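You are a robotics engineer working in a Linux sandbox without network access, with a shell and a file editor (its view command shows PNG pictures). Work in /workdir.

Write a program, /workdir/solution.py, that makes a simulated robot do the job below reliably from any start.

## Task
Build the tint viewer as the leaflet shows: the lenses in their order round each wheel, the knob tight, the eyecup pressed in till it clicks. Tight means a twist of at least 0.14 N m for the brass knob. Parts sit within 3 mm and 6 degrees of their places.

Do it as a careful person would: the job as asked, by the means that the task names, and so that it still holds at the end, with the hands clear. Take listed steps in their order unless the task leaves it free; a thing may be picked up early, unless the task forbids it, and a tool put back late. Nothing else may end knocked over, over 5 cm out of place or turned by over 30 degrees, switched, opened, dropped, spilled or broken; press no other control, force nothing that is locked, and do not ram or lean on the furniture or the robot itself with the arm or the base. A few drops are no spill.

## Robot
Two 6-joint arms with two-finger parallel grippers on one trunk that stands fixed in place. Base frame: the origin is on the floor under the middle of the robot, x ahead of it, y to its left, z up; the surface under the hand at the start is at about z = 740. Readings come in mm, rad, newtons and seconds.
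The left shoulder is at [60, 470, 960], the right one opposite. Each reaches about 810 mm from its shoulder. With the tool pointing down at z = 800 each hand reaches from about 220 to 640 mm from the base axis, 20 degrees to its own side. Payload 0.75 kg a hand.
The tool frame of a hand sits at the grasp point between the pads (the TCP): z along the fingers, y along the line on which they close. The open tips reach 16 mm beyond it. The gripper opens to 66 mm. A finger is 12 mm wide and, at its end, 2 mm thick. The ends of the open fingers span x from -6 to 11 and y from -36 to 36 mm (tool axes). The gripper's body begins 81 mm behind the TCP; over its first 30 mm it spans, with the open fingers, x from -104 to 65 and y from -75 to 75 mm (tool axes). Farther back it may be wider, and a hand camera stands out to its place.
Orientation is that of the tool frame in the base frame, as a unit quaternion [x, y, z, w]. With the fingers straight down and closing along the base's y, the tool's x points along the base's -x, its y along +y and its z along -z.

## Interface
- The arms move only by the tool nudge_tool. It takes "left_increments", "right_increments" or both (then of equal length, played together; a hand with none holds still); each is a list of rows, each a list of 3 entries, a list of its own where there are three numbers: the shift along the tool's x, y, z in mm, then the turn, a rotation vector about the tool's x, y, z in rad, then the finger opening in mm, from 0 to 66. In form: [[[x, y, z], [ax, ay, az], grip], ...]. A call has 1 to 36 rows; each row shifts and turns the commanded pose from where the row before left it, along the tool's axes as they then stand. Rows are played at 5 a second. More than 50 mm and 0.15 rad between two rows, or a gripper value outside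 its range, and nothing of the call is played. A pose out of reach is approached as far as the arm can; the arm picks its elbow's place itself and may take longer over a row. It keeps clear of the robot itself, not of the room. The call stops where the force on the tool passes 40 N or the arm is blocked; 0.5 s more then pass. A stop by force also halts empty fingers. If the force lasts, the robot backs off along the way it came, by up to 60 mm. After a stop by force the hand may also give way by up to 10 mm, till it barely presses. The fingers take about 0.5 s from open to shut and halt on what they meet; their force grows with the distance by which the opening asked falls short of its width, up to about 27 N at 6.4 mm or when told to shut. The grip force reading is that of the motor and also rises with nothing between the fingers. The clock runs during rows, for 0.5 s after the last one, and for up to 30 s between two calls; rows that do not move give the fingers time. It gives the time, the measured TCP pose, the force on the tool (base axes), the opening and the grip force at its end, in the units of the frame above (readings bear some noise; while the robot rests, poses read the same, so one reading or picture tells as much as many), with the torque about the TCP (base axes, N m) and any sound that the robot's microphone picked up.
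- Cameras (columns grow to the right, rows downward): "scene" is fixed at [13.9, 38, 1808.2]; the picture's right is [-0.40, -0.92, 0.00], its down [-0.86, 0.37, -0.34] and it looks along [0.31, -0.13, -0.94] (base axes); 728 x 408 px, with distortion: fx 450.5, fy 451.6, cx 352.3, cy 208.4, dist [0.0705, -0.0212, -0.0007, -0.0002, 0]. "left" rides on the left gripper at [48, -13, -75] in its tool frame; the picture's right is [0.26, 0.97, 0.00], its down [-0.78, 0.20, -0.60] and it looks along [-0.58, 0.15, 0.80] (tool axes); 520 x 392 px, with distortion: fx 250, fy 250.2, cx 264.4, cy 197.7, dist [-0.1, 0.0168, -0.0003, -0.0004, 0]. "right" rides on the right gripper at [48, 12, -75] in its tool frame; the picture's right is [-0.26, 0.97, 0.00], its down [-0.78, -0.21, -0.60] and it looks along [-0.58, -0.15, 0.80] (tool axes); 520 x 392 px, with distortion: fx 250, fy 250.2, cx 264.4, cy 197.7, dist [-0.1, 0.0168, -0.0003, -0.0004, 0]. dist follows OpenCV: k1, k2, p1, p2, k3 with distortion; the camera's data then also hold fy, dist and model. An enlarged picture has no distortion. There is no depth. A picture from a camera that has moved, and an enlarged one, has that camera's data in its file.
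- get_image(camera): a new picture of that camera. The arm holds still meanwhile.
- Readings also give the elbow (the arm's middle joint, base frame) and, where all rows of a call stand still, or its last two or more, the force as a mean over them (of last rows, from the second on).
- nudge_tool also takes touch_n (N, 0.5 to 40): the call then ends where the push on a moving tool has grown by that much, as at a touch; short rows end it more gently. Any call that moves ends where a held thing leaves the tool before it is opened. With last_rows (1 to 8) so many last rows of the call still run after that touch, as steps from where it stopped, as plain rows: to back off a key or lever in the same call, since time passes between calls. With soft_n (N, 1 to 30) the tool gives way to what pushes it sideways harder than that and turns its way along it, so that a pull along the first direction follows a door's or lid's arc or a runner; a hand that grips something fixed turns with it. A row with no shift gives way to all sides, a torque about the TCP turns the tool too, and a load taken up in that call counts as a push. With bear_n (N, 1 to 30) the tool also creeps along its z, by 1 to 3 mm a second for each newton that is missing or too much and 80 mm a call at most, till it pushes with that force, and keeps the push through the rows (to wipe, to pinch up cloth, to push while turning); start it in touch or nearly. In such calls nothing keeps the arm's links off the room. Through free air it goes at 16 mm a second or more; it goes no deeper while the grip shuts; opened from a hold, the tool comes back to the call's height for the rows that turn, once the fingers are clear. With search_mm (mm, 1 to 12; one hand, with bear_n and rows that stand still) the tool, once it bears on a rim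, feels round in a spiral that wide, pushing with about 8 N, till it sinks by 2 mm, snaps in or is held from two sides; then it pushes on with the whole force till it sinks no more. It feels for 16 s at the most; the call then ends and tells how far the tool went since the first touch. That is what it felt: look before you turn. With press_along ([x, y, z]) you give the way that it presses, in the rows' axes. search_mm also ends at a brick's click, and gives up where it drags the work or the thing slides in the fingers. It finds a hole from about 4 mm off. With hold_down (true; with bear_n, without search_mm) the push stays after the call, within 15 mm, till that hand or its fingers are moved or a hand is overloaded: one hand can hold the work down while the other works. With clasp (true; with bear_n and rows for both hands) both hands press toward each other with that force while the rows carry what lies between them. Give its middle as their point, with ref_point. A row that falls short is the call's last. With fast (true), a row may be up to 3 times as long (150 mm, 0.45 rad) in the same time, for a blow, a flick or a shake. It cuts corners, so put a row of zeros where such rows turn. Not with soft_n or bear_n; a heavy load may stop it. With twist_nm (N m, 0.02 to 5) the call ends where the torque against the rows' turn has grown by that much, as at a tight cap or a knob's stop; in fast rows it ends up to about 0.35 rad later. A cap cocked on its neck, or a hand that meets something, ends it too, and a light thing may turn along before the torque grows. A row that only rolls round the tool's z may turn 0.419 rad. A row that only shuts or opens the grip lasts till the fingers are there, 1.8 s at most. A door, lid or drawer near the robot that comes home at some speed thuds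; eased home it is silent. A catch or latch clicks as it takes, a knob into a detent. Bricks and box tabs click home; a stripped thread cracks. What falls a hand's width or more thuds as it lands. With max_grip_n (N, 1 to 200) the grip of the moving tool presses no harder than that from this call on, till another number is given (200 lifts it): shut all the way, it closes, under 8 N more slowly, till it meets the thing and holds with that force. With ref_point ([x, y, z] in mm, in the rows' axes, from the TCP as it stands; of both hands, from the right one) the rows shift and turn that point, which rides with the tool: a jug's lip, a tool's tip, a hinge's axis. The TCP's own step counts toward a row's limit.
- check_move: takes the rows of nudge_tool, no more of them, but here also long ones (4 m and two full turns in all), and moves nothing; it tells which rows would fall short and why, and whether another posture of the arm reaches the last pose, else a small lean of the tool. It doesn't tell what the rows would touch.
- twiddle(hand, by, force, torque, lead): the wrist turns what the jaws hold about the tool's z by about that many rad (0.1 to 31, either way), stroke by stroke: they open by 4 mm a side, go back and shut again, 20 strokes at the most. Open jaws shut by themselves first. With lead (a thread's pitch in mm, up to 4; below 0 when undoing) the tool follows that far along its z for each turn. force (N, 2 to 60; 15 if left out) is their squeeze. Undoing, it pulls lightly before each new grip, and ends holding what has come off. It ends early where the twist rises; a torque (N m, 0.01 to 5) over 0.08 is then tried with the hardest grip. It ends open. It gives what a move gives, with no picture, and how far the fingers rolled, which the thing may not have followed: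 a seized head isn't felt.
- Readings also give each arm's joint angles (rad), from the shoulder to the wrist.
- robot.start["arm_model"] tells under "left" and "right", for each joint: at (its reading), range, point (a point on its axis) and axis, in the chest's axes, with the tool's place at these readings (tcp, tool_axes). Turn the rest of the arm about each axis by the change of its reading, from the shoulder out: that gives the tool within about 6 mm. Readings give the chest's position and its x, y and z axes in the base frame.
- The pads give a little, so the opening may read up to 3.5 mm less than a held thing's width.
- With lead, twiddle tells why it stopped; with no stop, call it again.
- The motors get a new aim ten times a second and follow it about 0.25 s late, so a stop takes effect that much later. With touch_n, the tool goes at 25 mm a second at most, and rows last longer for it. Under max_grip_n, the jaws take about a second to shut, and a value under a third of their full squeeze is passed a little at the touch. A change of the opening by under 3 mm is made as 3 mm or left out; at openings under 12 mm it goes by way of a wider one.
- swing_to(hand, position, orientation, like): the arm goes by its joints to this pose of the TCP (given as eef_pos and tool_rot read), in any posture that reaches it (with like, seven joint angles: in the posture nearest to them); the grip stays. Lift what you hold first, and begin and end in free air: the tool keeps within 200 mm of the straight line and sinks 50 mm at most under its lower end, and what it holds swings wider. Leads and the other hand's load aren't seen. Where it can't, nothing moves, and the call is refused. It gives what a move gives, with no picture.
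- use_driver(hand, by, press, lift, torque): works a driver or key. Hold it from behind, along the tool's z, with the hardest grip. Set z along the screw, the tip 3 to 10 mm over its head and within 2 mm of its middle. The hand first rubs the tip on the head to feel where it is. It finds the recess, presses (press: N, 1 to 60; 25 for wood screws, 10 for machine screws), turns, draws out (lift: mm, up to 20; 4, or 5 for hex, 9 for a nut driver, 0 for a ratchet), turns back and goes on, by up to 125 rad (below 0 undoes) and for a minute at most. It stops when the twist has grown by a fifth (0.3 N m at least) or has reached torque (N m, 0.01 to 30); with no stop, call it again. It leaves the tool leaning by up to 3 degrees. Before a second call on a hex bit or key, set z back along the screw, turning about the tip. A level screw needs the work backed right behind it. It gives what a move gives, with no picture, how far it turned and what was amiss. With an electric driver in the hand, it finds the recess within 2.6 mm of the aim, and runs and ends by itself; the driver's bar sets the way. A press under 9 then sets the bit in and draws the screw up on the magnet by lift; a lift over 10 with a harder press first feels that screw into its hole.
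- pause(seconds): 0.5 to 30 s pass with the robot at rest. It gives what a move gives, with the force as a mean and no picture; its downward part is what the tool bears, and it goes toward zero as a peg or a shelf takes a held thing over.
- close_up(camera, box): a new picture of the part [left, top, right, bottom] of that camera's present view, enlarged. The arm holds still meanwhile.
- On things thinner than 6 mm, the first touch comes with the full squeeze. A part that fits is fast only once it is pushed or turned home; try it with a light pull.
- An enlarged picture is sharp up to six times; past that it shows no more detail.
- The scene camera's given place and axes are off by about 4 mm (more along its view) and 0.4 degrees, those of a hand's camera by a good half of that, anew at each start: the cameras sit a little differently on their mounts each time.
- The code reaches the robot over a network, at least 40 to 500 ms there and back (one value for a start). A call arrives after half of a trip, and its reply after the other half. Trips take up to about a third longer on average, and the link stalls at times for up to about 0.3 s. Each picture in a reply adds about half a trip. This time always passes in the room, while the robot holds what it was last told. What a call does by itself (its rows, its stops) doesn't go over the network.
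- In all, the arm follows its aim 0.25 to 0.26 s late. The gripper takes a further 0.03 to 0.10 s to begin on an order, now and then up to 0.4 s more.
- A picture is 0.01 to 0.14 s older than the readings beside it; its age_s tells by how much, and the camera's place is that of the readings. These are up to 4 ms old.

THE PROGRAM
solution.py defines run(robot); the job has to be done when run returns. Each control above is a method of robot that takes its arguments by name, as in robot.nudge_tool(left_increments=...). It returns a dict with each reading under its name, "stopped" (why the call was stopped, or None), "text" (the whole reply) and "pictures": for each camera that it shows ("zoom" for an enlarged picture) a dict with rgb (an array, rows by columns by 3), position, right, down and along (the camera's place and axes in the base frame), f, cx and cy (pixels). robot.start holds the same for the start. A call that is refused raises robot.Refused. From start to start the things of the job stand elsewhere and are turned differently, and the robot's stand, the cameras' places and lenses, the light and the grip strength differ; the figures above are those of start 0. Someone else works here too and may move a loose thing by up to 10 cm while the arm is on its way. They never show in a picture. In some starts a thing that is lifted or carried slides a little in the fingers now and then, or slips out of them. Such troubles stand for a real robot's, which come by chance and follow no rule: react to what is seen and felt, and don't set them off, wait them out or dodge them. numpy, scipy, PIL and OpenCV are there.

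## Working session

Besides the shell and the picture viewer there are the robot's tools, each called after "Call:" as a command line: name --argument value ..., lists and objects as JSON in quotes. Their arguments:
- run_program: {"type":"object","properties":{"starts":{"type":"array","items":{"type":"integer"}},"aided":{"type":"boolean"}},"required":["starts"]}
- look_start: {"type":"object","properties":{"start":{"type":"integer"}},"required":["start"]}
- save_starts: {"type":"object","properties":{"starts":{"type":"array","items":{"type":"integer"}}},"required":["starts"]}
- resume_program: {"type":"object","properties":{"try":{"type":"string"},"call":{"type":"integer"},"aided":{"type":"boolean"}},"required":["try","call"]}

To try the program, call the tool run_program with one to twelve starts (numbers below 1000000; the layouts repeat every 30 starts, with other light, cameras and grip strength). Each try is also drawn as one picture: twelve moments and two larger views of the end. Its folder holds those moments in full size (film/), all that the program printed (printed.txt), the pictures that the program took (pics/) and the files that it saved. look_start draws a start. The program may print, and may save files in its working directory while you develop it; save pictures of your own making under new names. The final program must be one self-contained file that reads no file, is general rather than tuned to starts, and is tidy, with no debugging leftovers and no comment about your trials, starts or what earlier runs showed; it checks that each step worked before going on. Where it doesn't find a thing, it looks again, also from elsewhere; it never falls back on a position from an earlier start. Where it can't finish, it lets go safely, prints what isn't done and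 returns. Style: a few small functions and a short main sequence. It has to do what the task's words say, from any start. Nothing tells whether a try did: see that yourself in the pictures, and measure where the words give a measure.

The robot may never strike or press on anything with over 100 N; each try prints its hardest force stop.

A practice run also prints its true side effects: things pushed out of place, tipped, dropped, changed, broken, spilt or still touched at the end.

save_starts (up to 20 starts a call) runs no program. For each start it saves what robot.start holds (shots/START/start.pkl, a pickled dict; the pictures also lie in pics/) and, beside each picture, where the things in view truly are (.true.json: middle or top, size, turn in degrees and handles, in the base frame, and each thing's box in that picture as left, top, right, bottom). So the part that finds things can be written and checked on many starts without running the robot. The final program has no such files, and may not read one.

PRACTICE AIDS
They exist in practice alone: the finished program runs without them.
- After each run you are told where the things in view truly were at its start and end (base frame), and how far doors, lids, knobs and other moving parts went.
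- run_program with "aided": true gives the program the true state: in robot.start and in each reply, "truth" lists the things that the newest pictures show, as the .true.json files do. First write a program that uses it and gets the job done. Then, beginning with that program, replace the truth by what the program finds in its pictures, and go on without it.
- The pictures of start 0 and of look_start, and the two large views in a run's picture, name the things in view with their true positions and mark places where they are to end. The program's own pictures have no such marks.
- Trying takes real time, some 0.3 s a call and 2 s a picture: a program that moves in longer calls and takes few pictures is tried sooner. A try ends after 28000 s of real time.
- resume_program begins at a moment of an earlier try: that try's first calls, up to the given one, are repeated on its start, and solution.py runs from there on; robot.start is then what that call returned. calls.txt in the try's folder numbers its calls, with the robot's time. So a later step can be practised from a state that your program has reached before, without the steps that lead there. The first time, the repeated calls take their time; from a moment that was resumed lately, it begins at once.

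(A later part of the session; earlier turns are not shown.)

Call:
run_program --starts '[66,67,68,69,71,72,74,75,60,61,44,43]'

```text
start 66: the program ran to its end; ended at 1304 s after 822 calls; force stops 0; side effects: none; picture: runs/032_start66/film.png
truly, at the start (base frame, mm): tint viewer base middle [448.0, 49.0, 787.0], turned -87.0 degrees; white spacer middle [339.0, 234.0, 755.0], turned -90.0 degrees; white spacer middle [409.0, 234.0, 755.0], turned -90.0 degrees; white spacer middle [339.0, -94.0, 755.0], turned -90.0 degrees; lens wheel middle [533.0, 380.0, 754.0], turned -90.0 degrees; red tint lens middle [407.0, -224.0, 752.0], turned -90.0 degrees; orange tint lens middle [337.0, 307.0, 752.0], turned -94.0 degrees; yellow tint lens middle [337.0, -156.0, 752.0], turned -90.0 degrees; green tint lens middle [407.0, 296.0, 752.0], turned -90.0 degrees; brown tint lens middle [337.0, 364.0, 752.0], turned -90.0 degrees; grey tint lens middle [407.0, -292.0, 752.0], turned -90.0 degrees; lens wheel middle [533.0, -240.0, 754.0], turned -90.0 degrees; blue tint lens middle [407.0, 432.0, 752.0], turned -90.0 degrees; teal tint lens middle [319.0, -299.0, 752.0], turned 3.0 degrees; cream tint lens middle [407.0, 364.0, 752.0], turned -90.0 degrees; pink tint lens middle [407.0, -156.0, 752.0], turned -90.0 degrees
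truly, at the end (base frame, mm): tint viewer base middle [348.0, 28.0, 787.0], turned -90.0 degrees; white spacer middle [328.0, 28.0, 786.0], turned -110.0 degrees; white spacer middle [328.0, 28.0, 812.0], turned -126.0 degrees; lens wheel middle [328.0, 28.0, 799.0], turned -150.0 degrees; orange tint lens middle [300.0, -18.0, 771.0], turned -156.0 degrees; yellow tint lens middle [354.0, -19.0, 771.0], turned -33.0 degrees; green tint lens middle [382.0, 27.0, 771.0], turned -91.0 degrees; brown tint lens middle [356.0, 74.0, 771.0], turned 177.0 degrees; grey tint lens middle [302.0, 75.0, 771.0], turned -45.0 degrees; lens wheel middle [328.0, 28.0, 773.0], turned -31.0 degrees; blue tint lens middle [274.0, 29.0, 797.0], turned -32.0 degrees; teal tint lens middle [301.0, -19.0, 797.0], turned 91.0 degrees; cream tint lens middle [355.0, -19.0, 797.0], turned -135.0 degrees; pink tint lens middle [382.0, 28.0, 797.0], turned -105.0 degrees; purple tint lens middle [355.0, 75.0, 797.0], turned -120.0 degrees; black tint lens middle [302.0, 75.0, 797.0], turned -54.0 degrees
[486] black lens: the fingers did not get round it
[503] black lens: the fingers did not get round it
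[672] knob: the right arm stopped: stopped in row 8 (right hand): the held thing left the tool; the commanded pose is now the measured one
[818] The tint viewer is built.
[822] real 1522 s, cpu 120 s

start 67: the program ran to its end; ended at 1561 s after 768 calls; force stops 0; side effects: none; picture: runs/032_start67/film.png
truly, at the start (base frame, mm): tint viewer base middle [520.0, -74.0, 787.0], turned -103.0 degrees; white spacer middle [339.0, 84.0, 755.0], turned -90.0 degrees; white spacer middle [409.0, 84.0, 755.0], turned -90.0 degrees; white spacer middle [339.0, -244.0, 755.0], turned -90.0 degrees; lens wheel middle [533.0, 230.0, 754.0], turned -90.0 degrees; red tint lens middle [407.0, -374.0, 752.0], turned -90.0 degrees; orange tint lens middle [317.0, 299.0, 752.0], turned -152.0 degrees; yellow tint lens middle [337.0, -306.0, 752.0], turned -90.0 degrees; green tint lens middle [407.0, 146.0, 752.0], turned -90.0 degrees; brown tint lens middle [337.0, 214.0, 752.0], turned -90.0 degrees; grey tint lens middle [407.0, -442.0, 752.0], turned -90.0 degrees; lens wheel middle [533.0, -390.0, 754.0], turned -90.0 degrees; blue tint lens middle [407.0, 282.0, 752.0], turned -90.0 degrees; teal tint lens middle [333.0, -455.0, 752.0], turned 53.0 degrees; cream tint lens middle [407.0, 214.0, 752.0], turned -90.0 degrees; pink tint lens middle [407.0, -306.0, 752.0], turned -90.0 degrees
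truly, at the end (base frame, mm): tint viewer base middle [364.0, -62.0, 787.0], turned -105.0 degrees; white spacer middle [345.0, -57.0, 760.0], turned -90.0 degrees; white spacer middle [345.0, -56.0, 786.0], turned -110.0 degrees; lens wheel middle [345.0, -56.0, 773.0], turned -106.0 degrees; orange tint lens middle [306.0, -93.0, 771.0], turned 12.0 degrees; yellow tint lens middle [358.0, -108.0, 771.0], turned -31.0 degrees; green tint lens middle [397.0, -71.0, 771.0], turned -31.0 degrees; brown tint lens middle [384.0, -19.0, 771.0], turned -166.0 degrees; grey tint lens middle [332.0, -4.0, 771.0], turned 15.0 degrees; lens wheel middle [345.0, -56.0, 799.0], turned -44.0 degrees; blue tint lens middle [293.0, -43.0, 797.0], turned -64.0 degrees; teal tint lens middle [307.0, -95.0, 797.0], turned 53.0 degrees; cream tint lens middle [359.0, -109.0, 797.0], turned 165.0 degrees; pink tint lens middle [397.0, -70.0, 797.0], turned -105.0 degrees; purple tint lens middle [383.0, -18.0, 797.0], turned -60.0 degrees; black tint lens middle [330.0, -4.0, 797.0], turned -101.0 degrees
[209] wheel: it is not where it was
[764] The tint viewer is built.
[768] real 1518 s, cpu 108 s

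start 68: the program ran to its end; ended at 1141 s after 718 calls; force stops 0; side effects: none; picture: runs/032_start68/film.png
truly, at the start (base frame, mm): tint viewer base middle [475.0, -73.0, 787.0], turned -77.0 degrees; white spacer middle [332.0, 96.0, 755.0], turned -92.0 degrees; white spacer middle [402.0, 94.0, 755.0], turned -92.0 degrees; white spacer middle [339.0, -244.0, 755.0], turned -90.0 degrees; lens wheel middle [530.0, 237.0, 754.0], turned -92.0 degrees; red tint lens middle [407.0, -374.0, 752.0], turned -90.0 degrees; orange tint lens middle [335.0, 294.0, 752.0], turned -92.0 degrees; yellow tint lens middle [337.0, -306.0, 752.0], turned -90.0 degrees; green tint lens middle [401.0, 156.0, 752.0], turned -92.0 degrees; brown tint lens middle [333.0, 226.0, 752.0], turned -92.0 degrees; grey tint lens middle [390.0, -454.0, 752.0], turned -179.0 degrees; lens wheel middle [533.0, -390.0, 754.0], turned -90.0 degrees; blue tint lens middle [405.0, 292.0, 752.0], turned -92.0 degrees; teal tint lens middle [337.0, -442.0, 752.0], turned -90.0 degrees; cream tint lens middle [403.0, 224.0, 752.0], turned -92.0 degrees; pink tint lens middle [407.0, -306.0, 752.0], turned -90.0 degrees
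truly, at the end (base frame, mm): tint viewer base middle [368.0, -52.0, 787.0], turned -82.0 degrees; white spacer middle [348.0, -55.0, 760.0], turned -99.0 degrees; white spacer middle [348.0, -55.0, 786.0], turned -113.0 degrees; lens wheel middle [348.0, -55.0, 773.0], turned -142.0 degrees; orange tint lens middle [328.0, -105.0, 771.0], turned 109.0 degrees; yellow tint lens middle [381.0, -98.0, 771.0], turned -7.0 degrees; green tint lens middle [402.0, -48.0, 771.0], turned -114.0 degrees; brown tint lens middle [369.0, -5.0, 771.0], turned -144.0 degrees; grey tint lens middle [315.0, -12.0, 771.0], turned 26.0 degrees; lens wheel middle [348.0, -55.0, 799.0], turned -23.0 degrees; blue tint lens middle [294.0, -61.0, 797.0], turned 170.0 degrees; teal tint lens middle [327.0, -104.0, 797.0], turned -9.0 degrees; cream tint lens middle [381.0, -98.0, 797.0], turned -174.0 degrees; pink tint lens middle [401.0, -48.0, 797.0], turned -83.0 degrees; purple tint lens middle [369.0, -5.0, 797.0], turned -110.0 degrees; black tint lens middle [315.0, -12.0, 797.0], turned -99.0 degrees
[714] The tint viewer is built.
[718] real 1238 s, cpu 91 s

start 69: the program ran to its end; ended at 1229 s after 776 calls; force stops 0; side effects: none; picture: runs/032_start69/film.png
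truly, at the start (base frame, mm): tint viewer base middle [388.0, 70.0, 787.0], turned -93.0 degrees; white spacer middle [289.0, 234.0, 755.0], turned -90.0 degrees; white spacer middle [359.0, 234.0, 755.0], turned -90.0 degrees; white spacer middle [289.0, -94.0, 755.0], turned -90.0 degrees; lens wheel middle [483.0, 380.0, 754.0], turned -90.0 degrees; red tint lens middle [357.0, -224.0, 752.0], turned -90.0 degrees; orange tint lens middle [275.0, 494.0, 747.0], turned 168.0 degrees; yellow tint lens middle [287.0, -156.0, 752.0], turned -90.0 degrees; green tint lens middle [357.0, 296.0, 752.0], turned -90.0 degrees; brown tint lens middle [284.0, 388.0, 752.0], turned -156.0 degrees; grey tint lens middle [357.0, -292.0, 752.0], turned -90.0 degrees; lens wheel middle [483.0, -240.0, 754.0], turned -90.0 degrees; blue tint lens middle [357.0, 432.0, 752.0], turned -90.0 degrees; teal tint lens middle [287.0, -292.0, 752.0], turned -90.0 degrees; cream tint lens middle [357.0, 364.0, 752.0], turned -90.0 degrees; pink tint lens middle [357.0, -156.0, 752.0], turned -90.0 degrees
truly, at the end (base frame, mm): tint viewer base middle [314.0, 37.0, 787.0], turned -82.0 degrees; lens wheel middle [294.0, 34.0, 799.0], turned -146.0 degrees; yellow tint lens middle [326.0, -10.0, 771.0], turned -39.0 degrees; green tint lens middle [348.0, 39.0, 771.0], turned -86.0 degrees; grey tint lens middle [263.0, 78.0, 771.0], turned 24.0 degrees; lens wheel middle [294.0, 34.0, 773.0], turned -85.0 degrees; blue tint lens middle [240.0, 30.0, 797.0], turned -132.0 degrees; teal tint lens middle [271.0, -14.0, 797.0], turned -53.0 degrees; cream tint lens middle [325.0, -10.0, 797.0], turned -175.0 degrees; pink tint lens middle [349.0, 38.0, 797.0], turned -100.0 degrees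; purple tint lens middle [317.0, 83.0, 797.0], turned 21.0 degrees; black tint lens middle [264.0, 79.0, 797.0], turned -118.0 degrees; blue bridge plate middle [341.0, 41.0, 819.0], turned -81.0 degrees; brass knob middle [398.0, -36.0, 756.0], turned -142.0 degrees; black eyecup middle [484.0, -98.0, 759.0], turned -90.0 degrees; bridge tray middle [409.0, 333.0, 747.0], turned -90.0 degrees
[401] wheel: the left arm stopped: stopped in row 12 (left hand): the held thing left the tool; the commanded pose is now the measured one
[644] knob: the right arm stopped: stopped in row 10 (right hand): the held thing left the tool; the commanded pose is now the measured one
[682] knob: it is not where it was
[705] knob: the fingers did not get hold of it
[721] knob: the fingers did not get hold of it
[737] knob: the fingers did not get hold of it
[753] knob: the fingers did not get hold of it
[769] knob: the fingers did not get hold of it
[769] The tint viewer is not finished, from this step on: knob: the fingers did not get hold of it
[776] real 1251 s, cpu 152 s

start 71: the program ran to its end; ended at 1542 s after 817 calls; force stops 0; side effects: none; picture: runs/032_start71/film.png
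truly, at the start (base frame, mm): tint viewer base middle [501.0, 3.0, 787.0], turned -97.0 degrees; white spacer middle [339.0, 184.0, 755.0], turned -90.0 degrees; white spacer middle [409.0, 184.0, 755.0], turned -90.0 degrees; white spacer middle [339.0, -144.0, 755.0], turned -90.0 degrees; lens wheel middle [533.0, 330.0, 754.0], turned -90.0 degrees; red tint lens middle [407.0, -274.0, 752.0], turned -90.0 degrees; orange tint lens middle [337.0, 382.0, 752.0], turned -90.0 degrees; yellow tint lens middle [337.0, -206.0, 752.0], turned -90.0 degrees; green tint lens middle [407.0, 246.0, 752.0], turned -90.0 degrees; brown tint lens middle [383.0, 444.0, 747.0], turned -14.0 degrees; grey tint lens middle [407.0, -342.0, 752.0], turned -90.0 degrees; lens wheel middle [533.0, -290.0, 754.0], turned -90.0 degrees; blue tint lens middle [407.0, 382.0, 752.0], turned -90.0 degrees; teal tint lens middle [337.0, -342.0, 752.0], turned -90.0 degrees; cream tint lens middle [407.0, 314.0, 752.0], turned -90.0 degrees; pink tint lens middle [407.0, -206.0, 752.0], turned -90.0 degrees
truly, at the end (base frame, mm): tint viewer base middle [354.0, 34.0, 787.0], turned -95.0 degrees; white spacer middle [335.0, 35.0, 760.0], turned -95.0 degrees; white spacer middle [334.0, 35.0, 786.0], turned -112.0 degrees; white spacer middle [334.0, 35.0, 812.0], turned -68.0 degrees; lens wheel middle [335.0, 35.0, 773.0], turned -156.0 degrees; red tint lens middle [281.0, 41.0, 771.0], turned -111.0 degrees; orange tint lens middle [303.0, -8.0, 771.0], turned -172.0 degrees; yellow tint lens middle [356.0, -14.0, 771.0], turned -37.0 degrees; green tint lens middle [388.0, 30.0, 771.0], turned -97.0 degrees; brown tint lens middle [366.0, 79.0, 771.0], turned 160.0 degrees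; lens wheel middle [335.0, 35.0, 799.0], turned -35.0 degrees; blue tint lens middle [281.0, 40.0, 797.0], turned -98.0 degrees; teal tint lens middle [304.0, -9.0, 797.0], turned -69.0 degrees; cream tint lens middle [358.0, -14.0, 797.0], turned -143.0 degrees; pink tint lens middle [389.0, 31.0, 797.0], turned -96.0 degrees; purple tint lens middle [366.0, 79.0, 797.0], turned 24.0 degrees
[626] knob: it is not where it was
[813] The tint viewer is built.
[817] real 1532 s, cpu 163 s

start 72: the program ran to its end; ended at 1122 s after 762 calls; force stops 0; side effects: none; picture: runs/032_start72/film.png
truly, at the start (base frame, mm): tint viewer base middle [505.0, -57.0, 787.0], turned -91.0 degrees; white spacer middle [339.0, 84.0, 755.0], turned -90.0 degrees; white spacer middle [409.0, 84.0, 755.0], turned -90.0 degrees; white spacer middle [339.0, -244.0, 755.0], turned -90.0 degrees; lens wheel middle [533.0, 230.0, 754.0], turned -90.0 degrees; red tint lens middle [407.0, -374.0, 752.0], turned -90.0 degrees; orange tint lens middle [337.0, 282.0, 752.0], turned -90.0 degrees; yellow tint lens middle [337.0, -306.0, 752.0], turned -90.0 degrees; green tint lens middle [407.0, 146.0, 752.0], turned -90.0 degrees; brown tint lens middle [337.0, 214.0, 752.0], turned -90.0 degrees; grey tint lens middle [407.0, -442.0, 752.0], turned -90.0 degrees; lens wheel middle [533.0, -390.0, 754.0], turned -90.0 degrees; blue tint lens middle [407.0, 282.0, 752.0], turned -90.0 degrees; teal tint lens middle [315.0, -451.0, 752.0], turned 93.0 degrees; cream tint lens middle [407.0, 214.0, 752.0], turned -90.0 degrees; pink tint lens middle [407.0, -306.0, 752.0], turned -90.0 degrees
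truly, at the end (base frame, mm): tint viewer base middle [350.0, -44.0, 787.0], turned -89.0 degrees; white spacer middle [330.0, -45.0, 760.0], turned -105.0 degrees; white spacer middle [330.0, -44.0, 786.0], turned -102.0 degrees; lens wheel middle [330.0, -45.0, 773.0], turned -150.0 degrees; orange tint lens middle [303.0, -92.0, 771.0], turned 119.0 degrees; yellow tint lens middle [357.0, -91.0, 771.0], turned -14.0 degrees; green tint lens middle [384.0, -44.0, 771.0], turned -60.0 degrees; brown tint lens middle [356.0, 2.0, 771.0], turned -149.0 degrees; lens wheel middle [330.0, -44.0, 799.0], turned -24.0 degrees; blue tint lens middle [276.0, -50.0, 797.0], turned -24.0 degrees; teal tint lens middle [308.0, -94.0, 797.0], turned -178.0 degrees; cream tint lens middle [362.0, -88.0, 797.0], turned -57.0 degrees; pink tint lens middle [384.0, -39.0, 797.0], turned -88.0 degrees; purple tint lens middle [353.0, 5.0, 797.0], turned -23.0 degrees; black tint lens middle [299.0, -1.0, 797.0], turned -100.0 degrees; blue bridge plate middle [377.0, -43.0, 819.0], turned -89.0 degrees
[628] knob: it is not where it was
[668] knob: the fingers did not get hold of it
[683] knob: it is not where it was
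[707] knob: the fingers did not get hold of it
[723] knob: the fingers did not get hold of it
[739] knob: the fingers did not get hold of it
[755] knob: the fingers did not get hold of it
[755] The tint viewer is not finished, from this step on: knob: the fingers did not get hold of it
[762] real 1247 s, cpu 119 s

start 74: the program ran to its end; ended at 1351 s after 802 calls; force stops 0; side effects: none; picture: runs/032_start74/film.png
truly, at the start (base frame, mm): tint viewer base middle [477.0, -37.0, 787.0], turned -79.0 degrees; white spacer middle [279.0, 153.0, 755.0], turned -96.0 degrees; white spacer middle [349.0, 146.0, 755.0], turned -96.0 degrees; white spacer middle [289.0, -196.0, 755.0], turned -91.0 degrees; lens wheel middle [487.0, 280.0, 754.0], turned -96.0 degrees; red tint lens middle [355.0, -327.0, 752.0], turned -91.0 degrees; orange tint lens middle [276.0, 366.0, 752.0], turned -144.0 degrees; yellow tint lens middle [286.0, -258.0, 752.0], turned -91.0 degrees; green tint lens middle [353.0, 208.0, 752.0], turned -96.0 degrees; brown tint lens middle [298.0, 274.0, 752.0], turned -110.0 degrees; grey tint lens middle [355.0, -395.0, 752.0], turned -91.0 degrees; lens wheel middle [481.0, -344.0, 754.0], turned -91.0 degrees; blue tint lens middle [366.0, 344.0, 752.0], turned -96.0 degrees; teal tint lens middle [285.0, -394.0, 752.0], turned -91.0 degrees; cream tint lens middle [360.0, 276.0, 752.0], turned -96.0 degrees; pink tint lens middle [356.0, -259.0, 752.0], turned -91.0 degrees
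truly, at the end (base frame, mm): tint viewer base middle [345.0, -18.0, 787.0], turned -88.0 degrees; white spacer middle [326.0, -18.0, 786.0], turned -96.0 degrees; white spacer middle [326.0, -18.0, 760.0], turned -109.0 degrees; lens wheel middle [325.0, -18.0, 773.0], turned -148.0 degrees; orange tint lens middle [300.0, -66.0, 771.0], turned 128.0 degrees; yellow tint lens middle [354.0, -64.0, 771.0], turned -28.0 degrees; green tint lens middle [379.0, -16.0, 771.0], turned -78.0 degrees; brown tint lens middle [351.0, 29.0, 771.0], turned 177.0 degrees; grey tint lens middle [297.0, 27.0, 771.0], turned 17.0 degrees; lens wheel middle [325.0, -18.0, 799.0], turned -27.0 degrees; blue tint lens middle [272.0, -21.0, 797.0], turned -33.0 degrees; teal tint lens middle [301.0, -66.0, 797.0], turned -57.0 degrees; cream tint lens middle [354.0, -64.0, 797.0], turned 162.0 degrees; pink tint lens middle [380.0, -16.0, 797.0], turned -89.0 degrees; purple tint lens middle [350.0, 29.0, 797.0], turned -43.0 degrees; black tint lens middle [296.0, 27.0, 797.0], turned -108.0 degrees
[263] brown lens: it is not where it was
[466] wheel: the right arm stopped: stopped in row 6 (right hand): the held thing left the tool; the commanded pose is now the measured one
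[798] The tint viewer is built.
[802] real 1377 s, cpu 120 s

start 75: the program ran to its end; ended at 1975 s after 980 calls; force stops 0; side effects: none; picture: runs/032_start75/film.png
truly, at the start (base frame, mm): tint viewer base middle [480.0, -27.0, 787.0], turned -96.0 degrees; white spacer middle [389.0, 134.0, 755.0], turned -90.0 degrees; white spacer middle [459.0, 134.0, 755.0], turned -90.0 degrees; white spacer middle [389.0, -194.0, 755.0], turned -90.0 degrees; lens wheel middle [583.0, 280.0, 754.0], turned -90.0 degrees; red tint lens middle [449.0, -202.0, 752.0], turned -176.0 degrees; orange tint lens middle [387.0, 332.0, 752.0], turned -90.0 degrees; yellow tint lens middle [387.0, -256.0, 752.0], turned -90.0 degrees; green tint lens middle [457.0, 196.0, 752.0], turned -90.0 degrees; brown tint lens middle [389.0, 273.0, 752.0], turned -92.0 degrees; grey tint lens middle [457.0, -392.0, 752.0], turned -90.0 degrees; lens wheel middle [583.0, -340.0, 754.0], turned -90.0 degrees; blue tint lens middle [457.0, 332.0, 752.0], turned -90.0 degrees; teal tint lens middle [387.0, -392.0, 752.0], turned -90.0 degrees; cream tint lens middle [457.0, 264.0, 752.0], turned -90.0 degrees; pink tint lens middle [457.0, -256.0, 752.0], turned -90.0 degrees
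truly, at the end (base frame, mm): tint viewer base middle [416.0, -56.0, 787.0], turned -93.0 degrees; white spacer middle [396.0, -55.0, 786.0], turned -74.0 degrees; white spacer middle [396.0, -55.0, 812.0], turned -141.0 degrees; white spacer middle [397.0, -54.0, 760.0], turned -78.0 degrees; lens wheel middle [396.0, -55.0, 799.0], turned -153.0 degrees; red tint lens middle [343.0, -51.0, 771.0], turned 149.0 degrees; orange tint lens middle [366.0, -99.0, 771.0], turned 70.0 degrees; yellow tint lens middle [420.0, -103.0, 771.0], turned -19.0 degrees; green tint lens middle [450.0, -58.0, 771.0], turned -124.0 degrees; brown tint lens middle [426.0, -10.0, 771.0], turned 144.0 degrees; grey tint lens middle [372.0, -7.0, 771.0], turned 26.0 degrees; lens wheel middle [396.0, -55.0, 773.0], turned -34.0 degrees; blue tint lens middle [343.0, -52.0, 797.0], turned -64.0 degrees; teal tint lens middle [367.0, -100.0, 797.0], turned -32.0 degrees; cream tint lens middle [420.0, -103.0, 797.0], turned 176.0 degrees; pink tint lens middle [450.0, -58.0, 797.0], turned -91.0 degrees
[724] knob: it is not where it was
[976] The tint viewer is built.
[980] real 1952 s, cpu 363 s

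start 60: the program ran to its end; ended at 1279 s after 800 calls; force stops 0; side effects: none; picture: runs/032_start60/film.png
truly, at the start (base frame, mm): tint viewer base middle [463.0, -158.0, 787.0], turned -91.0 degrees; white spacer middle [289.0, 34.0, 755.0], turned -90.0 degrees; white spacer middle [359.0, 34.0, 755.0], turned -90.0 degrees; white spacer middle [289.0, -294.0, 755.0], turned -90.0 degrees; lens wheel middle [483.0, 180.0, 754.0], turned -90.0 degrees; red tint lens middle [357.0, -424.0, 752.0], turned -90.0 degrees; orange tint lens middle [271.0, 295.0, 747.0], turned -6.0 degrees; yellow tint lens middle [287.0, -356.0, 752.0], turned -90.0 degrees; green tint lens middle [357.0, 96.0, 752.0], turned -90.0 degrees; brown tint lens middle [287.0, 164.0, 752.0], turned -90.0 degrees; grey tint lens middle [413.0, -291.0, 752.0], turned -158.0 degrees; lens wheel middle [483.0, -440.0, 754.0], turned -90.0 degrees; blue tint lens middle [357.0, 232.0, 752.0], turned -90.0 degrees; teal tint lens middle [269.0, -550.0, 749.0], turned 10.0 degrees; cream tint lens middle [357.0, 164.0, 752.0], turned -90.0 degrees; pink tint lens middle [356.0, -497.0, 752.0], turned -91.0 degrees
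truly, at the end (base frame, mm): tint viewer base middle [304.0, -105.0, 787.0], turned -102.0 degrees; white spacer middle [285.0, -101.0, 760.0], turned -103.0 degrees; white spacer middle [285.0, -101.0, 786.0], turned -87.0 degrees; white spacer middle [285.0, -101.0, 812.0], turned -61.0 degrees; lens wheel middle [284.0, -101.0, 773.0], turned -103.0 degrees; orange tint lens middle [248.0, -141.0, 771.0], turned 104.0 degrees; yellow tint lens middle [301.0, -153.0, 771.0], turned -12.0 degrees; green tint lens middle [337.0, -113.0, 771.0], turned 2.0 degrees; brown tint lens middle [321.0, -62.0, 771.0], turned -132.0 degrees; grey tint lens middle [268.0, -49.0, 771.0], turned -66.0 degrees; lens wheel middle [284.0, -101.0, 799.0], turned -43.0 degrees; blue tint lens middle [232.0, -90.0, 797.0], turned -73.0 degrees; teal tint lens middle [248.0, -141.0, 797.0], turned 148.0 degrees; cream tint lens middle [300.0, -153.0, 797.0], turned -74.0 degrees; pink tint lens middle [337.0, -113.0, 797.0], turned -12.0 degrees; purple tint lens middle [321.0, -61.0, 797.0], turned -27.0 degrees
[796] The tint viewer is built.
[800] real 1379 s, cpu 103 s

start 61: the program ran to its end; ended at 1488 s after 773 calls; force stops 0; side effects: none; picture: runs/032_start61/film.png
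truly, at the start (base frame, mm): tint viewer base middle [460.0, -31.0, 787.0], turned 82.0 degrees; white spacer middle [339.0, 134.0, 755.0], turned -90.0 degrees; white spacer middle [409.0, 134.0, 755.0], turned -90.0 degrees; white spacer middle [339.0, -194.0, 755.0], turned -90.0 degrees; lens wheel middle [533.0, 280.0, 754.0], turned -90.0 degrees; red tint lens middle [407.0, -324.0, 752.0], turned -90.0 degrees; orange tint lens middle [337.0, 332.0, 752.0], turned -90.0 degrees; yellow tint lens middle [337.0, -256.0, 752.0], turned -90.0 degrees; green tint lens middle [407.0, 196.0, 752.0], turned -90.0 degrees; brown tint lens middle [337.0, 264.0, 752.0], turned -90.0 degrees; grey tint lens middle [407.0, -392.0, 752.0], turned -90.0 degrees; lens wheel middle [533.0, -340.0, 754.0], turned -90.0 degrees; blue tint lens middle [407.0, 332.0, 752.0], turned -90.0 degrees; teal tint lens middle [337.0, -392.0, 752.0], turned -90.0 degrees; cream tint lens middle [407.0, 264.0, 752.0], turned -90.0 degrees; pink tint lens middle [406.0, -217.0, 752.0], turned -12.0 degrees
truly, at the end (base frame, mm): tint viewer base middle [360.0, -40.0, 787.0], turned 76.0 degrees; white spacer middle [379.0, -45.0, 812.0], turned -75.0 degrees; white spacer middle [379.0, -45.0, 786.0], turned -107.0 degrees; white spacer middle [379.0, -45.0, 760.0], turned -78.0 degrees; lens wheel middle [379.0, -45.0, 799.0], turned -104.0 degrees; red tint lens middle [431.0, -59.0, 771.0], turned -107.0 degrees; orange tint lens middle [417.0, -7.0, 771.0], turned -90.0 degrees; yellow tint lens middle [366.0, 7.0, 771.0], turned -74.0 degrees; green tint lens middle [327.0, -31.0, 771.0], turned -89.0 degrees; brown tint lens middle [341.0, -83.0, 771.0], turned 1.0 degrees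; grey tint lens middle [393.0, -97.0, 771.0], turned 13.0 degrees; lens wheel middle [379.0, -45.0, 773.0], turned -45.0 degrees; blue tint lens middle [432.0, -58.0, 797.0], turned -59.0 degrees; teal tint lens middle [416.0, -6.0, 797.0], turned -45.0 degrees; cream tint lens middle [364.0, 6.0, 797.0], turned -131.0 degrees; pink tint lens middle [327.0, -32.0, 797.0], turned -42.0 degrees
[634] bridge: it has swung in the fingers
[769] The tint viewer is built.
[773] real 1622 s, cpu 115 s

start 44: the program ran to its end; ended at 1241 s after 744 calls; force stops 0; side effects: none; picture: runs/032_start44/film.png
truly, at the start (base frame, mm): tint viewer base middle [477.0, -37.0, 787.0], turned -79.0 degrees; white spacer middle [279.0, 153.0, 755.0], turned -96.0 degrees; white spacer middle [349.0, 146.0, 755.0], turned -96.0 degrees; white spacer middle [289.0, -196.0, 755.0], turned -91.0 degrees; lens wheel middle [487.0, 280.0, 754.0], turned -96.0 degrees; red tint lens middle [355.0, -327.0, 752.0], turned -91.0 degrees; orange tint lens middle [276.0, 366.0, 752.0], turned -144.0 degrees; yellow tint lens middle [286.0, -258.0, 752.0], turned -91.0 degrees; green tint lens middle [353.0, 208.0, 752.0], turned -96.0 degrees; brown tint lens middle [298.0, 274.0, 752.0], turned -110.0 degrees; grey tint lens middle [355.0, -395.0, 752.0], turned -91.0 degrees; lens wheel middle [481.0, -344.0, 754.0], turned -91.0 degrees; blue tint lens middle [366.0, 344.0, 752.0], turned -96.0 degrees; teal tint lens middle [285.0, -394.0, 752.0], turned -91.0 degrees; cream tint lens middle [360.0, 276.0, 752.0], turned -96.0 degrees; pink tint lens middle [356.0, -259.0, 752.0], turned -91.0 degrees
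truly, at the end (base frame, mm): tint viewer base middle [347.0, -18.0, 787.0], turned -86.0 degrees; white spacer middle [327.0, -19.0, 786.0], turned -91.0 degrees; white spacer middle [327.0, -20.0, 760.0], turned -107.0 degrees; lens wheel middle [327.0, -19.0, 773.0], turned -146.0 degrees; orange tint lens middle [304.0, -68.0, 771.0], turned 38.0 degrees; yellow tint lens middle [357.0, -63.0, 771.0], turned -26.0 degrees; green tint lens middle [381.0, -15.0, 771.0], turned -74.0 degrees; brown tint lens middle [350.0, 29.0, 771.0], turned -180.0 degrees; grey tint lens middle [297.0, 25.0, 771.0], turned 2.0 degrees; lens wheel middle [326.0, -19.0, 799.0], turned -26.0 degrees; blue tint lens middle [273.0, -23.0, 797.0], turned -108.0 degrees; cream tint lens middle [356.0, -64.0, 797.0], turned 163.0 degrees; pink tint lens middle [380.0, -16.0, 797.0], turned -87.0 degrees; purple tint lens middle [350.0, 29.0, 797.0], turned -41.0 degrees; black tint lens middle [297.0, 25.0, 797.0], turned -114.0 degrees; blue bridge plate middle [373.0, -17.0, 819.0], turned -86.0 degrees
[465] black lens: it is not where it was
[740] The tint viewer is built.
[744] real 1337 s, cpu 109 s

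start 43: the program ran to its end; ended at 1271 s after 788 calls; force stops 0; side effects: none; picture: runs/032_start43/film.png
truly, at the start (base frame, mm): tint viewer base middle [500.0, 23.0, 787.0], turned -84.0 degrees; white spacer middle [339.0, 184.0, 755.0], turned -90.0 degrees; white spacer middle [409.0, 184.0, 755.0], turned -90.0 degrees; white spacer middle [339.0, -144.0, 755.0], turned -90.0 degrees; lens wheel middle [533.0, 330.0, 754.0], turned -90.0 degrees; red tint lens middle [407.0, -274.0, 752.0], turned -90.0 degrees; orange tint lens middle [337.0, 382.0, 752.0], turned -90.0 degrees; yellow tint lens middle [316.0, -206.0, 752.0], turned 4.0 degrees; green tint lens middle [413.0, 256.0, 752.0], turned 173.0 degrees; brown tint lens middle [337.0, 314.0, 752.0], turned -90.0 degrees; grey tint lens middle [401.0, -328.0, 752.0], turned -2.0 degrees; lens wheel middle [533.0, -290.0, 754.0], turned -90.0 degrees; blue tint lens middle [407.0, 382.0, 752.0], turned -90.0 degrees; teal tint lens middle [337.0, -342.0, 752.0], turned -90.0 degrees; cream tint lens middle [407.0, 314.0, 752.0], turned -90.0 degrees; pink tint lens middle [378.0, -202.0, 752.0], turned 92.0 degrees
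truly, at the end (base frame, mm): tint viewer base middle [346.0, 19.0, 787.0], turned -80.0 degrees; white spacer middle [327.0, 16.0, 812.0], turned -113.0 degrees; white spacer middle [327.0, 16.0, 760.0], turned -97.0 degrees; lens wheel middle [327.0, 16.0, 799.0], turned -140.0 degrees; orange tint lens middle [308.0, -35.0, 771.0], turned -156.0 degrees; yellow tint lens middle [362.0, -25.0, 771.0], turned 104.0 degrees; green tint lens middle [380.0, 25.0, 771.0], turned -176.0 degrees; brown tint lens middle [345.0, 67.0, 771.0], turned -153.0 degrees; grey tint lens middle [292.0, 57.0, 771.0], turned 115.0 degrees; lens wheel middle [327.0, 16.0, 773.0], turned -80.0 degrees; blue tint lens middle [274.0, 7.0, 797.0], turned 175.0 degrees; teal tint lens middle [308.0, -35.0, 797.0], turned -35.0 degrees; cream tint lens middle [361.0, -25.0, 797.0], turned -154.0 degrees; pink tint lens middle [380.0, 26.0, 797.0], turned 103.0 degrees; purple tint lens middle [345.0, 67.0, 797.0], turned 102.0 degrees; black tint lens middle [292.0, 58.0, 797.0], turned -145.0 degrees
[267] wheel: it does not show in its place
[784] The tint viewer is built.
[788] real 1411 s, cpu 109 s
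```

```bash
cd /workdir; for s in 72 69; do echo "== $s"; awk '/step 2[0-9] knob/{f=1} f' runs/032_start$s/dbg.txt | cut -c1-170 | head -62; done
```

```text
== 72
[626 922s] == checkpoint step 25 knob
[626 922s] route left lean 0.07 facing -30 -60 from [402. 212. 750.] to [326. -49. 831.] 
[628 926s]   sight KNOB NONE 0.08
[628 926s] !! knob: it is not where it was
[637 938s] inspect KNOB [326. -49. 831.] 0.5 
[642 954s] inspect KNOB [399.  96. 746.] 0.31 
[644 960s] inspect KNOB [346. 302. 754.] 0.38 
[646 965s] inspect KNOB [291. 143. 754.] 0.42 
[655 989s]   confirm False 0.39
[655 989s] inspect KNOB [295. -94. 806.] 0.39 
[659 996s]   confirm True 0.6
[659 996s] inspect KNOB [263. -63. 803.] 0.6 + [270. -54. 803.] tilt 0.0
[659 996s] route right lean 0.0 facing 60 60 from [270. -54. 794.] to [326. -49. 831.] 
[661 1000s]   sight KNOB [ 1.6  2.8 -1.8] [ 0. -0. -0.] 0.61
[666 1006s]   settle 0 [ 0.1 -0.   0.7] [-0.1  0.1 -0.1]
[667 1006s]   sight KNOB [ 0.2 -0.  -2. ] [-0. -0.  0.] 0.6
[668 1007s]   grip 0 gap 38.4 [-0.   0.8 -0.1] [ 0.4 -0.1  0. ]
[668 1007s] !! knob: the fingers did not get hold of it
[672 1012s]   grip 48.4 gap 48.3 [-0.7 -0.  -1. ] [ 0. -0.  0.]
[675 1015s] route right lean 0.0 facing 60 60 from [272. -51. 791.] to [326. -49. 831.] 
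[677 1016s]   sight KNOB [-0.2 -0.7  1.8] [ 0. -0. -0.] 0.66
[682 1023s]   settle 0 [ 0.1 -0.6 -1. ] [-0.4  0.1 -0.1]
[683 1023s]   sight KNOB NONE 0.47
[683 1023s] !! knob: it is not where it was
[691 1031s] inspect KNOB [326. -49. 831.] 0.34 
[697 1047s]   confirm True 0.58
[697 1047s] inspect KNOB [263. -51. 806.] 0.58 + [270. -56. 803.] tilt 0.0
[697 1047s] route right lean 0.0 facing 62 60 from [270. -56. 794.] to [326. -49. 831.] 
[699 1050s]   sight KNOB [ 1.6  2.6 -1.5] [ 0. -0. -0.] 0.62
[705 1058s]   settle 1 [-1.  -0.2 -0.9] [-0.3 -0.  -0.1]
[706 1058s]   sight KNOB [ 0.3  0.6 -2.4] [ 0. -0.  0.] 0.6
[707 1059s]   grip 0 gap 38.7 [-0.1  1.5  0.5] [ 0.5  0.  -0. ]
[707 1059s] !! knob: the fingers did not get hold of it
[711 1064s]   grip 48.7 gap 48.6 [ 0.1 -0.   0.1] [-0.1 -0.2  0.1]
[714 1067s] route right lean 0.0 facing 77 60 from [272. -52. 790.] to [326. -49. 831.] 
[716 1068s]   sight KNOB [-0.2  0.7  2. ] [ 0. -0. -0.] 0.61
[721 1075s]   settle 0 [-0.  -1.  -0.8] [-0.4  0.1 -0.1]
[722 1075s]   sight KNOB [-0.4 -0.1 -2.2] [-0. -0.  0.] 0.57
[723 1076s]   grip 0 gap 38.7 [-0.2  0.3  0. ] [0.2 0.1 0.3]
[723 1076s] !! knob: the fingers did not get hold of it
[727 1081s]   grip 48.7 gap 48.6 [-1.4  0.8 -0.1] [0.  0.  0.2]
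[730 1084s] route right lean 0.0 facing 62 60 from [272. -52. 790.] to [326. -49. 831.] 
[732 1086s]   sight KNOB [ 0.5 -0.6  2.5] [-0. -0. -0.] 0.59
[737 1092s]   settle 0 [ 0.2 -0.4 -1. ] [ 0.1 -0.  -0. ]
[738 1092s]   sight KNOB [-0.4 -0.1 -2.4] [ 0. -0. -0.] 0.58
[739 1094s]   grip 0 gap 38.7 [-0.8  0.6 -0.2] [ 0.1  0.  -0.1]
[739 1094s] !! knob: the fingers did not get hold of it
[743 1098s]   grip 48.7 gap 48.6 [-0.9  0.4 -0. ] [-0.1 -0.1  0.1]
[746 1102s] route right lean 0.0 facing 62 60 from [272. -52. 790.] to [326. -49. 831.] 
[748 1103s]   sight KNOB [ 0.  -2.   2.3] [-0. -0. -0.] 0.57
[753 1110s]   settle 0 [0.7 0.9 0.5] [ 0.3 -0.2 -0. ]
[754 1110s]   sight KNOB [ 0.  -0.1 -2.1] [-0. -0. -0.] 0.59
[755 1111s]   grip 0 gap 38.4 [-0.1  0.2 -0.2] [ 0.1  0.1 -0. ]
[755 1111s] !! knob: the fingers did not get hold of it
[755 1111s] !! The tint viewer is not finished, from this step on: knob: the fingers did not get hold of it
[756 1112s]   grip 66 gap 66.0 [0. 0. 0.] [0. 0. 0.]
[758 1115s]   grip 48.4 gap 48.3 [-0.6  0.2 -0.3] [-0.  0.  0.]
[762 1122s] !! real 1247 s, cpu 119 s
== 69
[632 996s] == checkpoint step 25 knob
[632 996s] route right lean 0.0 facing 45 69 from [423. -94. 745.] to [292.  36. 829.] 
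[635 1004s]   sight KNOB [ 0.4  0.6 -0.4] [ 0.  0. -0.] 0.95
[640 1011s]   settle 0 [ 0.1 -0.4 -0.3] [ 0.   0.1 -0.2]
[641 1011s]   sight KNOB [ 0.2 -0.  -0.5] [ 0.  0. -0.] 0.87
[642 1012s]   grip 0 gap 29.2 [-0.   0.4 -0.3] [ 0.1 -0.  -0. ]
[644 1017s]   STOP nudge_tool stopped in row 10 (right hand): the held thing left the tool; the commanded pose is now the measured one
[644 1017s]   TEXT stopped in row 10 (right hand): the held thing left the tool; the commanded pose is now the measured one ['stopped in row 10 (right hand)']
[644 1017s] !! knob: the right arm stopped: stopped in row 10 (right hand): the held thing left the tool; the commanded pose is now the measured one
[648 1022s]   grip 10.0 gap 10.0 [-0.4  0.2 -0. ] [ 0.1  0.1 -0. ]
[654 1032s] inspect KNOB [292.  36. 829.] 0.37 
[662 1052s]   confirm False 0.36
[662 1052s] inspect KNOB [362.  43. 804.] 0.36 
[664 1055s] inspect KNOB [224.  33. 811.] 0.54 
[666 1059s] inspect KNOB [397.   3. 807.] 0.49 
[670 1071s] inspect KNOB [273.  66. 748.] 0.0 
[672 1074s] inspect KNOB [239.  26. 746.] 0.0 
[674 1077s] inspect KNOB [281. -22. 746.] 0.0 
[680 1093s]   confirm True 0.62
[680 1093s] inspect KNOB [265.  32. 807.] 0.62 + [281.  41. 810.] tilt 27.7
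[680 1093s] route left lean 0.14 facing 156 -51 from [283.  37. 802.] to [292.  36. 829.] 
[682 1103s]   sight KNOB NONE 0.2
[682 1103s] !! knob: it is not where it was
[690 1115s] inspect KNOB [292.  36. 829.] 0.38 
[696 1131s]   confirm True 0.59
[696 1131s] inspect KNOB [224.  33. 811.] 0.59 + [236.  31. 803.] tilt 0.0
[696 1131s] route left lean 0.0 facing -40 -51 from [236.  31. 794.] to [292.  36. 829.] 
[698 1134s]   sight KNOB [ 1.6 -2.7 -1.8] [-0. -0.  0.] 0.65
[703 1140s]   settle 0 [ 0.  -0.3 -0.7] [ 0.4  0.1 -0. ]
[704 1140s]   sight KNOB [-0.1 -0.  -2.6] [ 0. -0. -0.] 0.61
[705 1142s]   grip 0 gap 38.2 [ 0.3  0.1 -0.7] [-0.1 -0.   0.3]
[705 1142s] !! knob: the fingers did not get hold of it
[707 1145s]   grip 48.2 gap 48.2 [-0.2 -0.  -0. ] [ 0.  0. -0.]
[712 1150s] route left lean 0.0 facing -10 -51 from [238.  28. 790.] to [292.  36. 829.] 
[714 1152s]   sight KNOB [0.3 1.3 2.1] [-0.  0. -0.] 0.65
[719 1159s]   settle 0 [ 0.2 -0.4  0.7] [ 0.1 -0.2  0. ]
[720 1159s]   sight KNOB [-0.4 -0.1 -2.2] [ 0. -0. -0.] 0.58
[721 1161s]   grip 0 gap 38.4 [ 0.2  0.3 -0.9] [-0.2  0.2  0. ]
[721 1161s] !! knob: the fingers did not get hold of it
[723 1163s]   grip 48.4 gap 48.4 [-0.4  1.3 -1.3] [0.1 0.1 0. ]
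[728 1169s] route left lean 0.0 facing -40 -51 from [238.  29. 790.] to [292.  36. 829.] 
[730 1171s]   sight KNOB [0.4 1.9 2.4] [-0. -0.  0.] 0.62
[735 1178s]   settle 0 [0.  0.1 0.4] [-0.2 -0.  -0.1]
[736 1178s]   sight KNOB [-0.2  0.3 -2.4] [ 0. -0. -0.] 0.59
[737 1180s]   grip 0 gap 38.4 [-0.2  0.6 -1. ] [0.2 0.1 0.3]
[737 1180s] !! knob: the fingers did not get hold of it
[739 1182s]   grip 48.4 gap 48.4 [0.1 0.1 0. ] [ 0. -0.  0.]
[744 1188s] route left lean 0.0 facing -70 -51 from [238.  31. 790.] to [292.  36. 829.] 
[746 1190s]   sight KNOB [0.5 1.1 2.2] [ 3.5  1.8 -0. ] 0.51
[751 1196s]   settle 0 [-0.9 -0.5  0.3] [ 0.   0.  -0.1]
[752 1196s]   sight KNOB [ 0.2 -0.5 -1.9] [-3.7 -1.8  0. ] 0.64
[753 1198s]   grip 0 gap 38.4 [-0.   0.3 -0.5] [0.1 0.1 0. ]
[753 1198s] !! knob: the fingers did not get hold of it
[755 1201s]   grip 48.4 gap 48.2 [-1.6 -0.8  0.1] [-0.   0.  -0.1]
[760 1206s] route left lean 0.0 facing -85 -51 from [239.  32. 790.] to [292.  36. 829.] 
[762 1208s]   sight KNOB [0.1 0.5 2. ] [-0. -0.  0.] 0.62
[767 1215s]   settle 0 [ 0.9 -0.1  0.7] [-0.1 -0.2 -0. ]
[768 1215s]   sight KNOB [-0.4  0.1 -2.3] [-0. -0.  0.] 0.6
[769 1216s]   grip 0 gap 38.4 [-0.8 -0.  -0. ] [ 0.1  0.1 -0.1]
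[769 1216s] !! knob: the fingers did not get hold of it
[769 1216s] !! The tint viewer is not finished, from this step on: knob: the fingers did not get hold of it
[770 1218s]   grip 48.4 gap 48.4 [0. 0. 0.] [0. 0. 0.]
```

```bash
cd /workdir && for s in 71 75 66; do echo "== $s"; awk '/step 25 knob/{f=1} /step 26/{f=0} f' runs/032_start$s/dbg.txt | grep -v -e settle -e "  grip" | cut -c1-150 | head -70; done; python3 dev/multi.py 3 1.0 032_start72:628,639,640:raw 032_start69:656,657,668:raw; cat dev/multi.py | head -30
```

```text
== 71
[624 1090s] == checkpoint step 25 knob
[624 1090s] route left lean 0.0 facing -15 -51 from [413. 308. 750.] to [343.  28. 830.] 
[626 1095s]   sight KNOB NONE 0.0
[626 1095s] !! knob: it is not where it was
[634 1106s] inspect KNOB [343.  28. 830.] 0.35 
[638 1120s] inspect KNOB [509. 179. 748.] 0.26 
[640 1125s] inspect KNOB [417. 194. 746.] 0.27 
[642 1132s] inspect KNOB [437. 402. 751.] 0.34 
[646 1146s] inspect KNOB [328. 121. 812.] 0.44 
[648 1152s] inspect KNOB [ 394. -106.  803.] 0.42 
[654 1167s]   confirm False 0.36
[654 1167s] inspect KNOB [276.  46. 803.] 0.36 
[658 1181s] inspect KNOB [321. 366. 754.] 0.34 
[660 1185s] inspect KNOB [324. 390. 754.] 0.43 
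[662 1191s] inspect KNOB [303. 341. 754.] 0.3 
[670 1216s]   confirm False 0.29
[670 1216s] inspect KNOB [307.  -8. 805.] 0.29 
[676 1229s]   confirm False 0.32
[676 1229s] inspect KNOB [288.  27. 805.] 0.32 
[682 1242s]   confirm False 0.41
[682 1242s] inspect KNOB [337.  28. 815.] 0.41 
[686 1254s] inspect KNOB [441. 401. 754.] 0.35 
[688 1260s] inspect KNOB [485. 398. 754.] 0.28 
[690 1265s] inspect KNOB [413. 404. 754.] 0.33 
[696 1287s]   confirm True 0.73
[696 1287s] inspect KNOB [ 424. -103.  803.] 0.73 + [ 432. -162.  755.] tilt 0.0
[696 1287s] route right lean 0.07 facing 34 54 from [ 432. -162.  746.] to [343.  28. 830.] 
[699 1297s]   sight KNOB [-0.9 -2.  -1.3] [0. 0. 0.] 0.94
[705 1304s]   sight KNOB [ 0.  -0.  -0.5] [0. 0. 0.] 0.85
[709 1312s]   hold True [-0.2  0.3 -0.1] [-0.  0.  0.] 0.88 gap 29.0
[710 1312s]   work [ 0.1 -0.7 -0. ] [ 0.  0. -0.] post 0.0 wheel 0.1 [0.72, 0.44]
[713 1319s]   lower 9>8.8(0.4) 3>1.7(0.7) -2>-0.4(1.0) | [-1.  -0.1 -0.4] [-0.2  0.1  0. ]
[717 1324s]   sight KNOB [-1.1 -0.1  0.5] [ 0. -0.  0.] 0.9
== 75
[722 1343s] == checkpoint step 25 knob
[722 1343s] route left lean 0.3 facing 60 -64 from [381. 335. 750.] to [396. -52. 830.] 
[724 1349s]   sight KNOB NONE 0.19
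[724 1349s] !! knob: it is not where it was
[733 1363s] inspect KNOB [396. -52. 830.] 0.38 
[738 1379s] inspect KNOB [485. 359. 754.] 0.42 
[740 1385s] inspect KNOB [455. 359. 754.] 0.36 
[742 1390s] inspect KNOB [430. 359. 754.] 0.38 
[747 1406s] inspect KNOB [ 448. -134.  812.] 0.45 
[749 1410s] inspect KNOB [ 352. -134.  812.] 0.37 
[751 1414s] inspect KNOB [ 396. -134.  812.] 0.51 
[756 1431s] inspect KNOB [490. 379. 757.] 0.34 
[758 1436s] inspect KNOB [518. 379. 757.] 0.34 
[760 1442s] inspect KNOB [444. 379. 757.] 0.33 
[769 1470s]   confirm False 0.28
[769 1470s] inspect KNOB [ 371. -112.  803.] 0.28 
[775 1482s]   confirm False 0.33
[775 1482s] inspect KNOB [378. -13. 805.] 0.33 
[781 1495s]   confirm False 0.3
[781 1495s] inspect KNOB [349. -71. 803.] 0.3 
[786 1512s] inspect KNOB [354. 205. 754.] 0.31 
[788 1518s] inspect KNOB [362. 360. 748.] 0.45 
[790 1524s] inspect KNOB [354. 293. 754.] 0.38 
[795 1542s] inspect KNOB [ 463. -164.  805.] 0.44 
[797 1547s] inspect KNOB [ 387. -112.  808.] 0.56 
[803 1561s]   confirm False 0.3
[803 1561s] inspect KNOB [ 423. -110.  808.] 0.3 
[808 1576s] inspect KNOB [506. 361. 751.] 0.28 
[810 1582s] inspect KNOB [470. 361. 751.] 0.46 
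[812 1588s] inspect KNOB [354. 356. 746.] 0.48 
[816 1603s] inspect KNOB [458. 105. 751.] 0.35 
[818 1609s] inspect KNOB [431. 105. 751.] 0.39 
[820 1615s] inspect KNOB [516. 105. 751.] 0.28 
[824 1631s] inspect KNOB [628. 361. 751.] 0.36 
[826 1637s] inspect KNOB [460. 372. 757.] 0.29 
[828 1644s] inspect KNOB [516. 361. 751.] 0.3 
[832 1658s] inspect KNOB [569. 141. 757.] 0.29 
[834 1665s] inspect KNOB [665. 121. 748.] 0.42 
[836 1670s] inspect KNOB [665.  22. 748.] 0.31 
[841 1690s] inspect KNOB [372. -79. 748.] 0.0 
[843 1692s] inspect KNOB [ 461. -134.  754.] 0.37 
[845 1698s] inspect KNOB [340. -39. 746.] 0.0 
[849 1710s] inspect KNOB [502. -80. 754.] 0.2 
[851 1715s] inspect KNOB [ 616. -142.  754.] 0.28 
[853 1721s] inspect KNOB [506.  89. 760.] 0.37 
[859 1742s]   confirm True 0.98
[859 1742s] inspect KNOB [ 503. -181.  746.] 0.98 + [ 506. -184.  754.] tilt 0.1
[859 1742s] route right lean 0.0 facing 60 56 from [ 506. -184.  745.] to [396. -52. 830.] 
[861 1746s]   sight KNOB [ 0.5  0.3 -0.4] [ 0.  0. -0.] 0.93
[867 1753s]   sight KNOB [ 0.2  0.  -0.6] [-0. -0.  0.] 0.86
[871 1761s]   hold True [-1.   0.2 -0.2] [ 0.  0. -0.] 0.95 gap 29.0
[872 1761s]   work [ 0.7 -0.3 -0.6] [ 0.   0.  -0.4] post 0.0 wheel 0.0 [0.71, 0.44]
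[875 1768s]   lower 9>7.4(0.5) 3>4.4(0.7) -2>-0.2(0.0) | [ 0.  -0.  -0.2] [-0.1 -0.  -0. ]
[879 1773s]   sight KNOB [-0.5 -0.2  0.7] [ 0. -0.  0.] 0.95
== 66
[660 1002s] == checkpoint step 25 knob
[660 1002s] route right lean 0.0 facing 60 62 from [409. -95. 745.] to [332.  27. 829.] 
[663 1010s]   sight KNOB [ 1.1 -0.2 -0.4] [ 0. -0. -0.] 0.98
[669 1016s]   sight KNOB [-0.3  0.1 -0.9] [ 0.  0. -0.] 0.96
[672 1022s]   STOP nudge_tool stopped in row 8 (right hand): the held thing left the tool; the commanded pose is now the measured one
[672 1022s]   TEXT stopped in row 8 (right hand): the held thing left the tool; the commanded pose is now the measured one ['stopped in row 8 (right h
[672 1022s] !! knob: the right arm stopped: stopped in row 8 (right hand): the held thing left the tool; the commanded pose is now the measured one
[682 1037s] inspect KNOB [332.  27. 829.] 0.42 
[686 1048s] inspect KNOB [342. -96. 805.] 0.47 
[688 1053s] inspect KNOB [402.  20. 805.] 0.44 
[694 1066s]   confirm False 0.4
[694 1066s] inspect KNOB [301.  73. 805.] 0.4 
[701 1084s]   confirm True 0.92
[701 1084s] inspect KNOB [ 366. -133.  745.] 0.92 + [ 364. -135.  754.] tilt 0.0
[701 1084s] route right lean 0.0 facing 45 62 from [ 364. -135.  745.] to [332.  27. 829.] 
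[703 1088s]   sight KNOB [ 0.8  0.6 -0.3] [ 0. -0.  0.] 0.95
[709 1094s]   sight KNOB [-0.2  0.  -0.5] [-0. -0.  0.] 0.9
[713 1101s]   hold True [0.4 0.  0.2] [-0. -0. -0.] 0.93 gap 29.1
[714 1101s]   work [ 0.1 -0.6  0.5] [ 0.   0.  -0.3] post -0.2 wheel -0.1 [0.67, 0.49]
[717 1106s]   lower 9>10.9(0.1) 3>0.8(1.9) -2>0.8(1.8) | [-0.9 -1.6  0.8] [-0.4  0.1 -0.1]
[721 1111s]   sight KNOB [-0.1 -1.9  1.1] [ 0. -0.  0.] 0.96
# python3 dev/multi.py cols scale run:call,call[:raw] ...
import sys,subprocess,cv2
sys.path.insert(0,'/workdir/dev');from sheet import sheet
ims=[]
for a in sys.argv[3:]:
    p=a.split(':');subprocess.run(['python3','dev/show.py',p[0],f'c[{p[1]}]','1','1']+p[2:],capture_output=True)
    im=cv2.imread('v/a.png');ims+=[im[k:k+392] for k in range(0,len(im),392)]
sheet(ims,int(sys.argv[1]),'v/a.png',['']*len(ims),float(sys.argv[2]))
```

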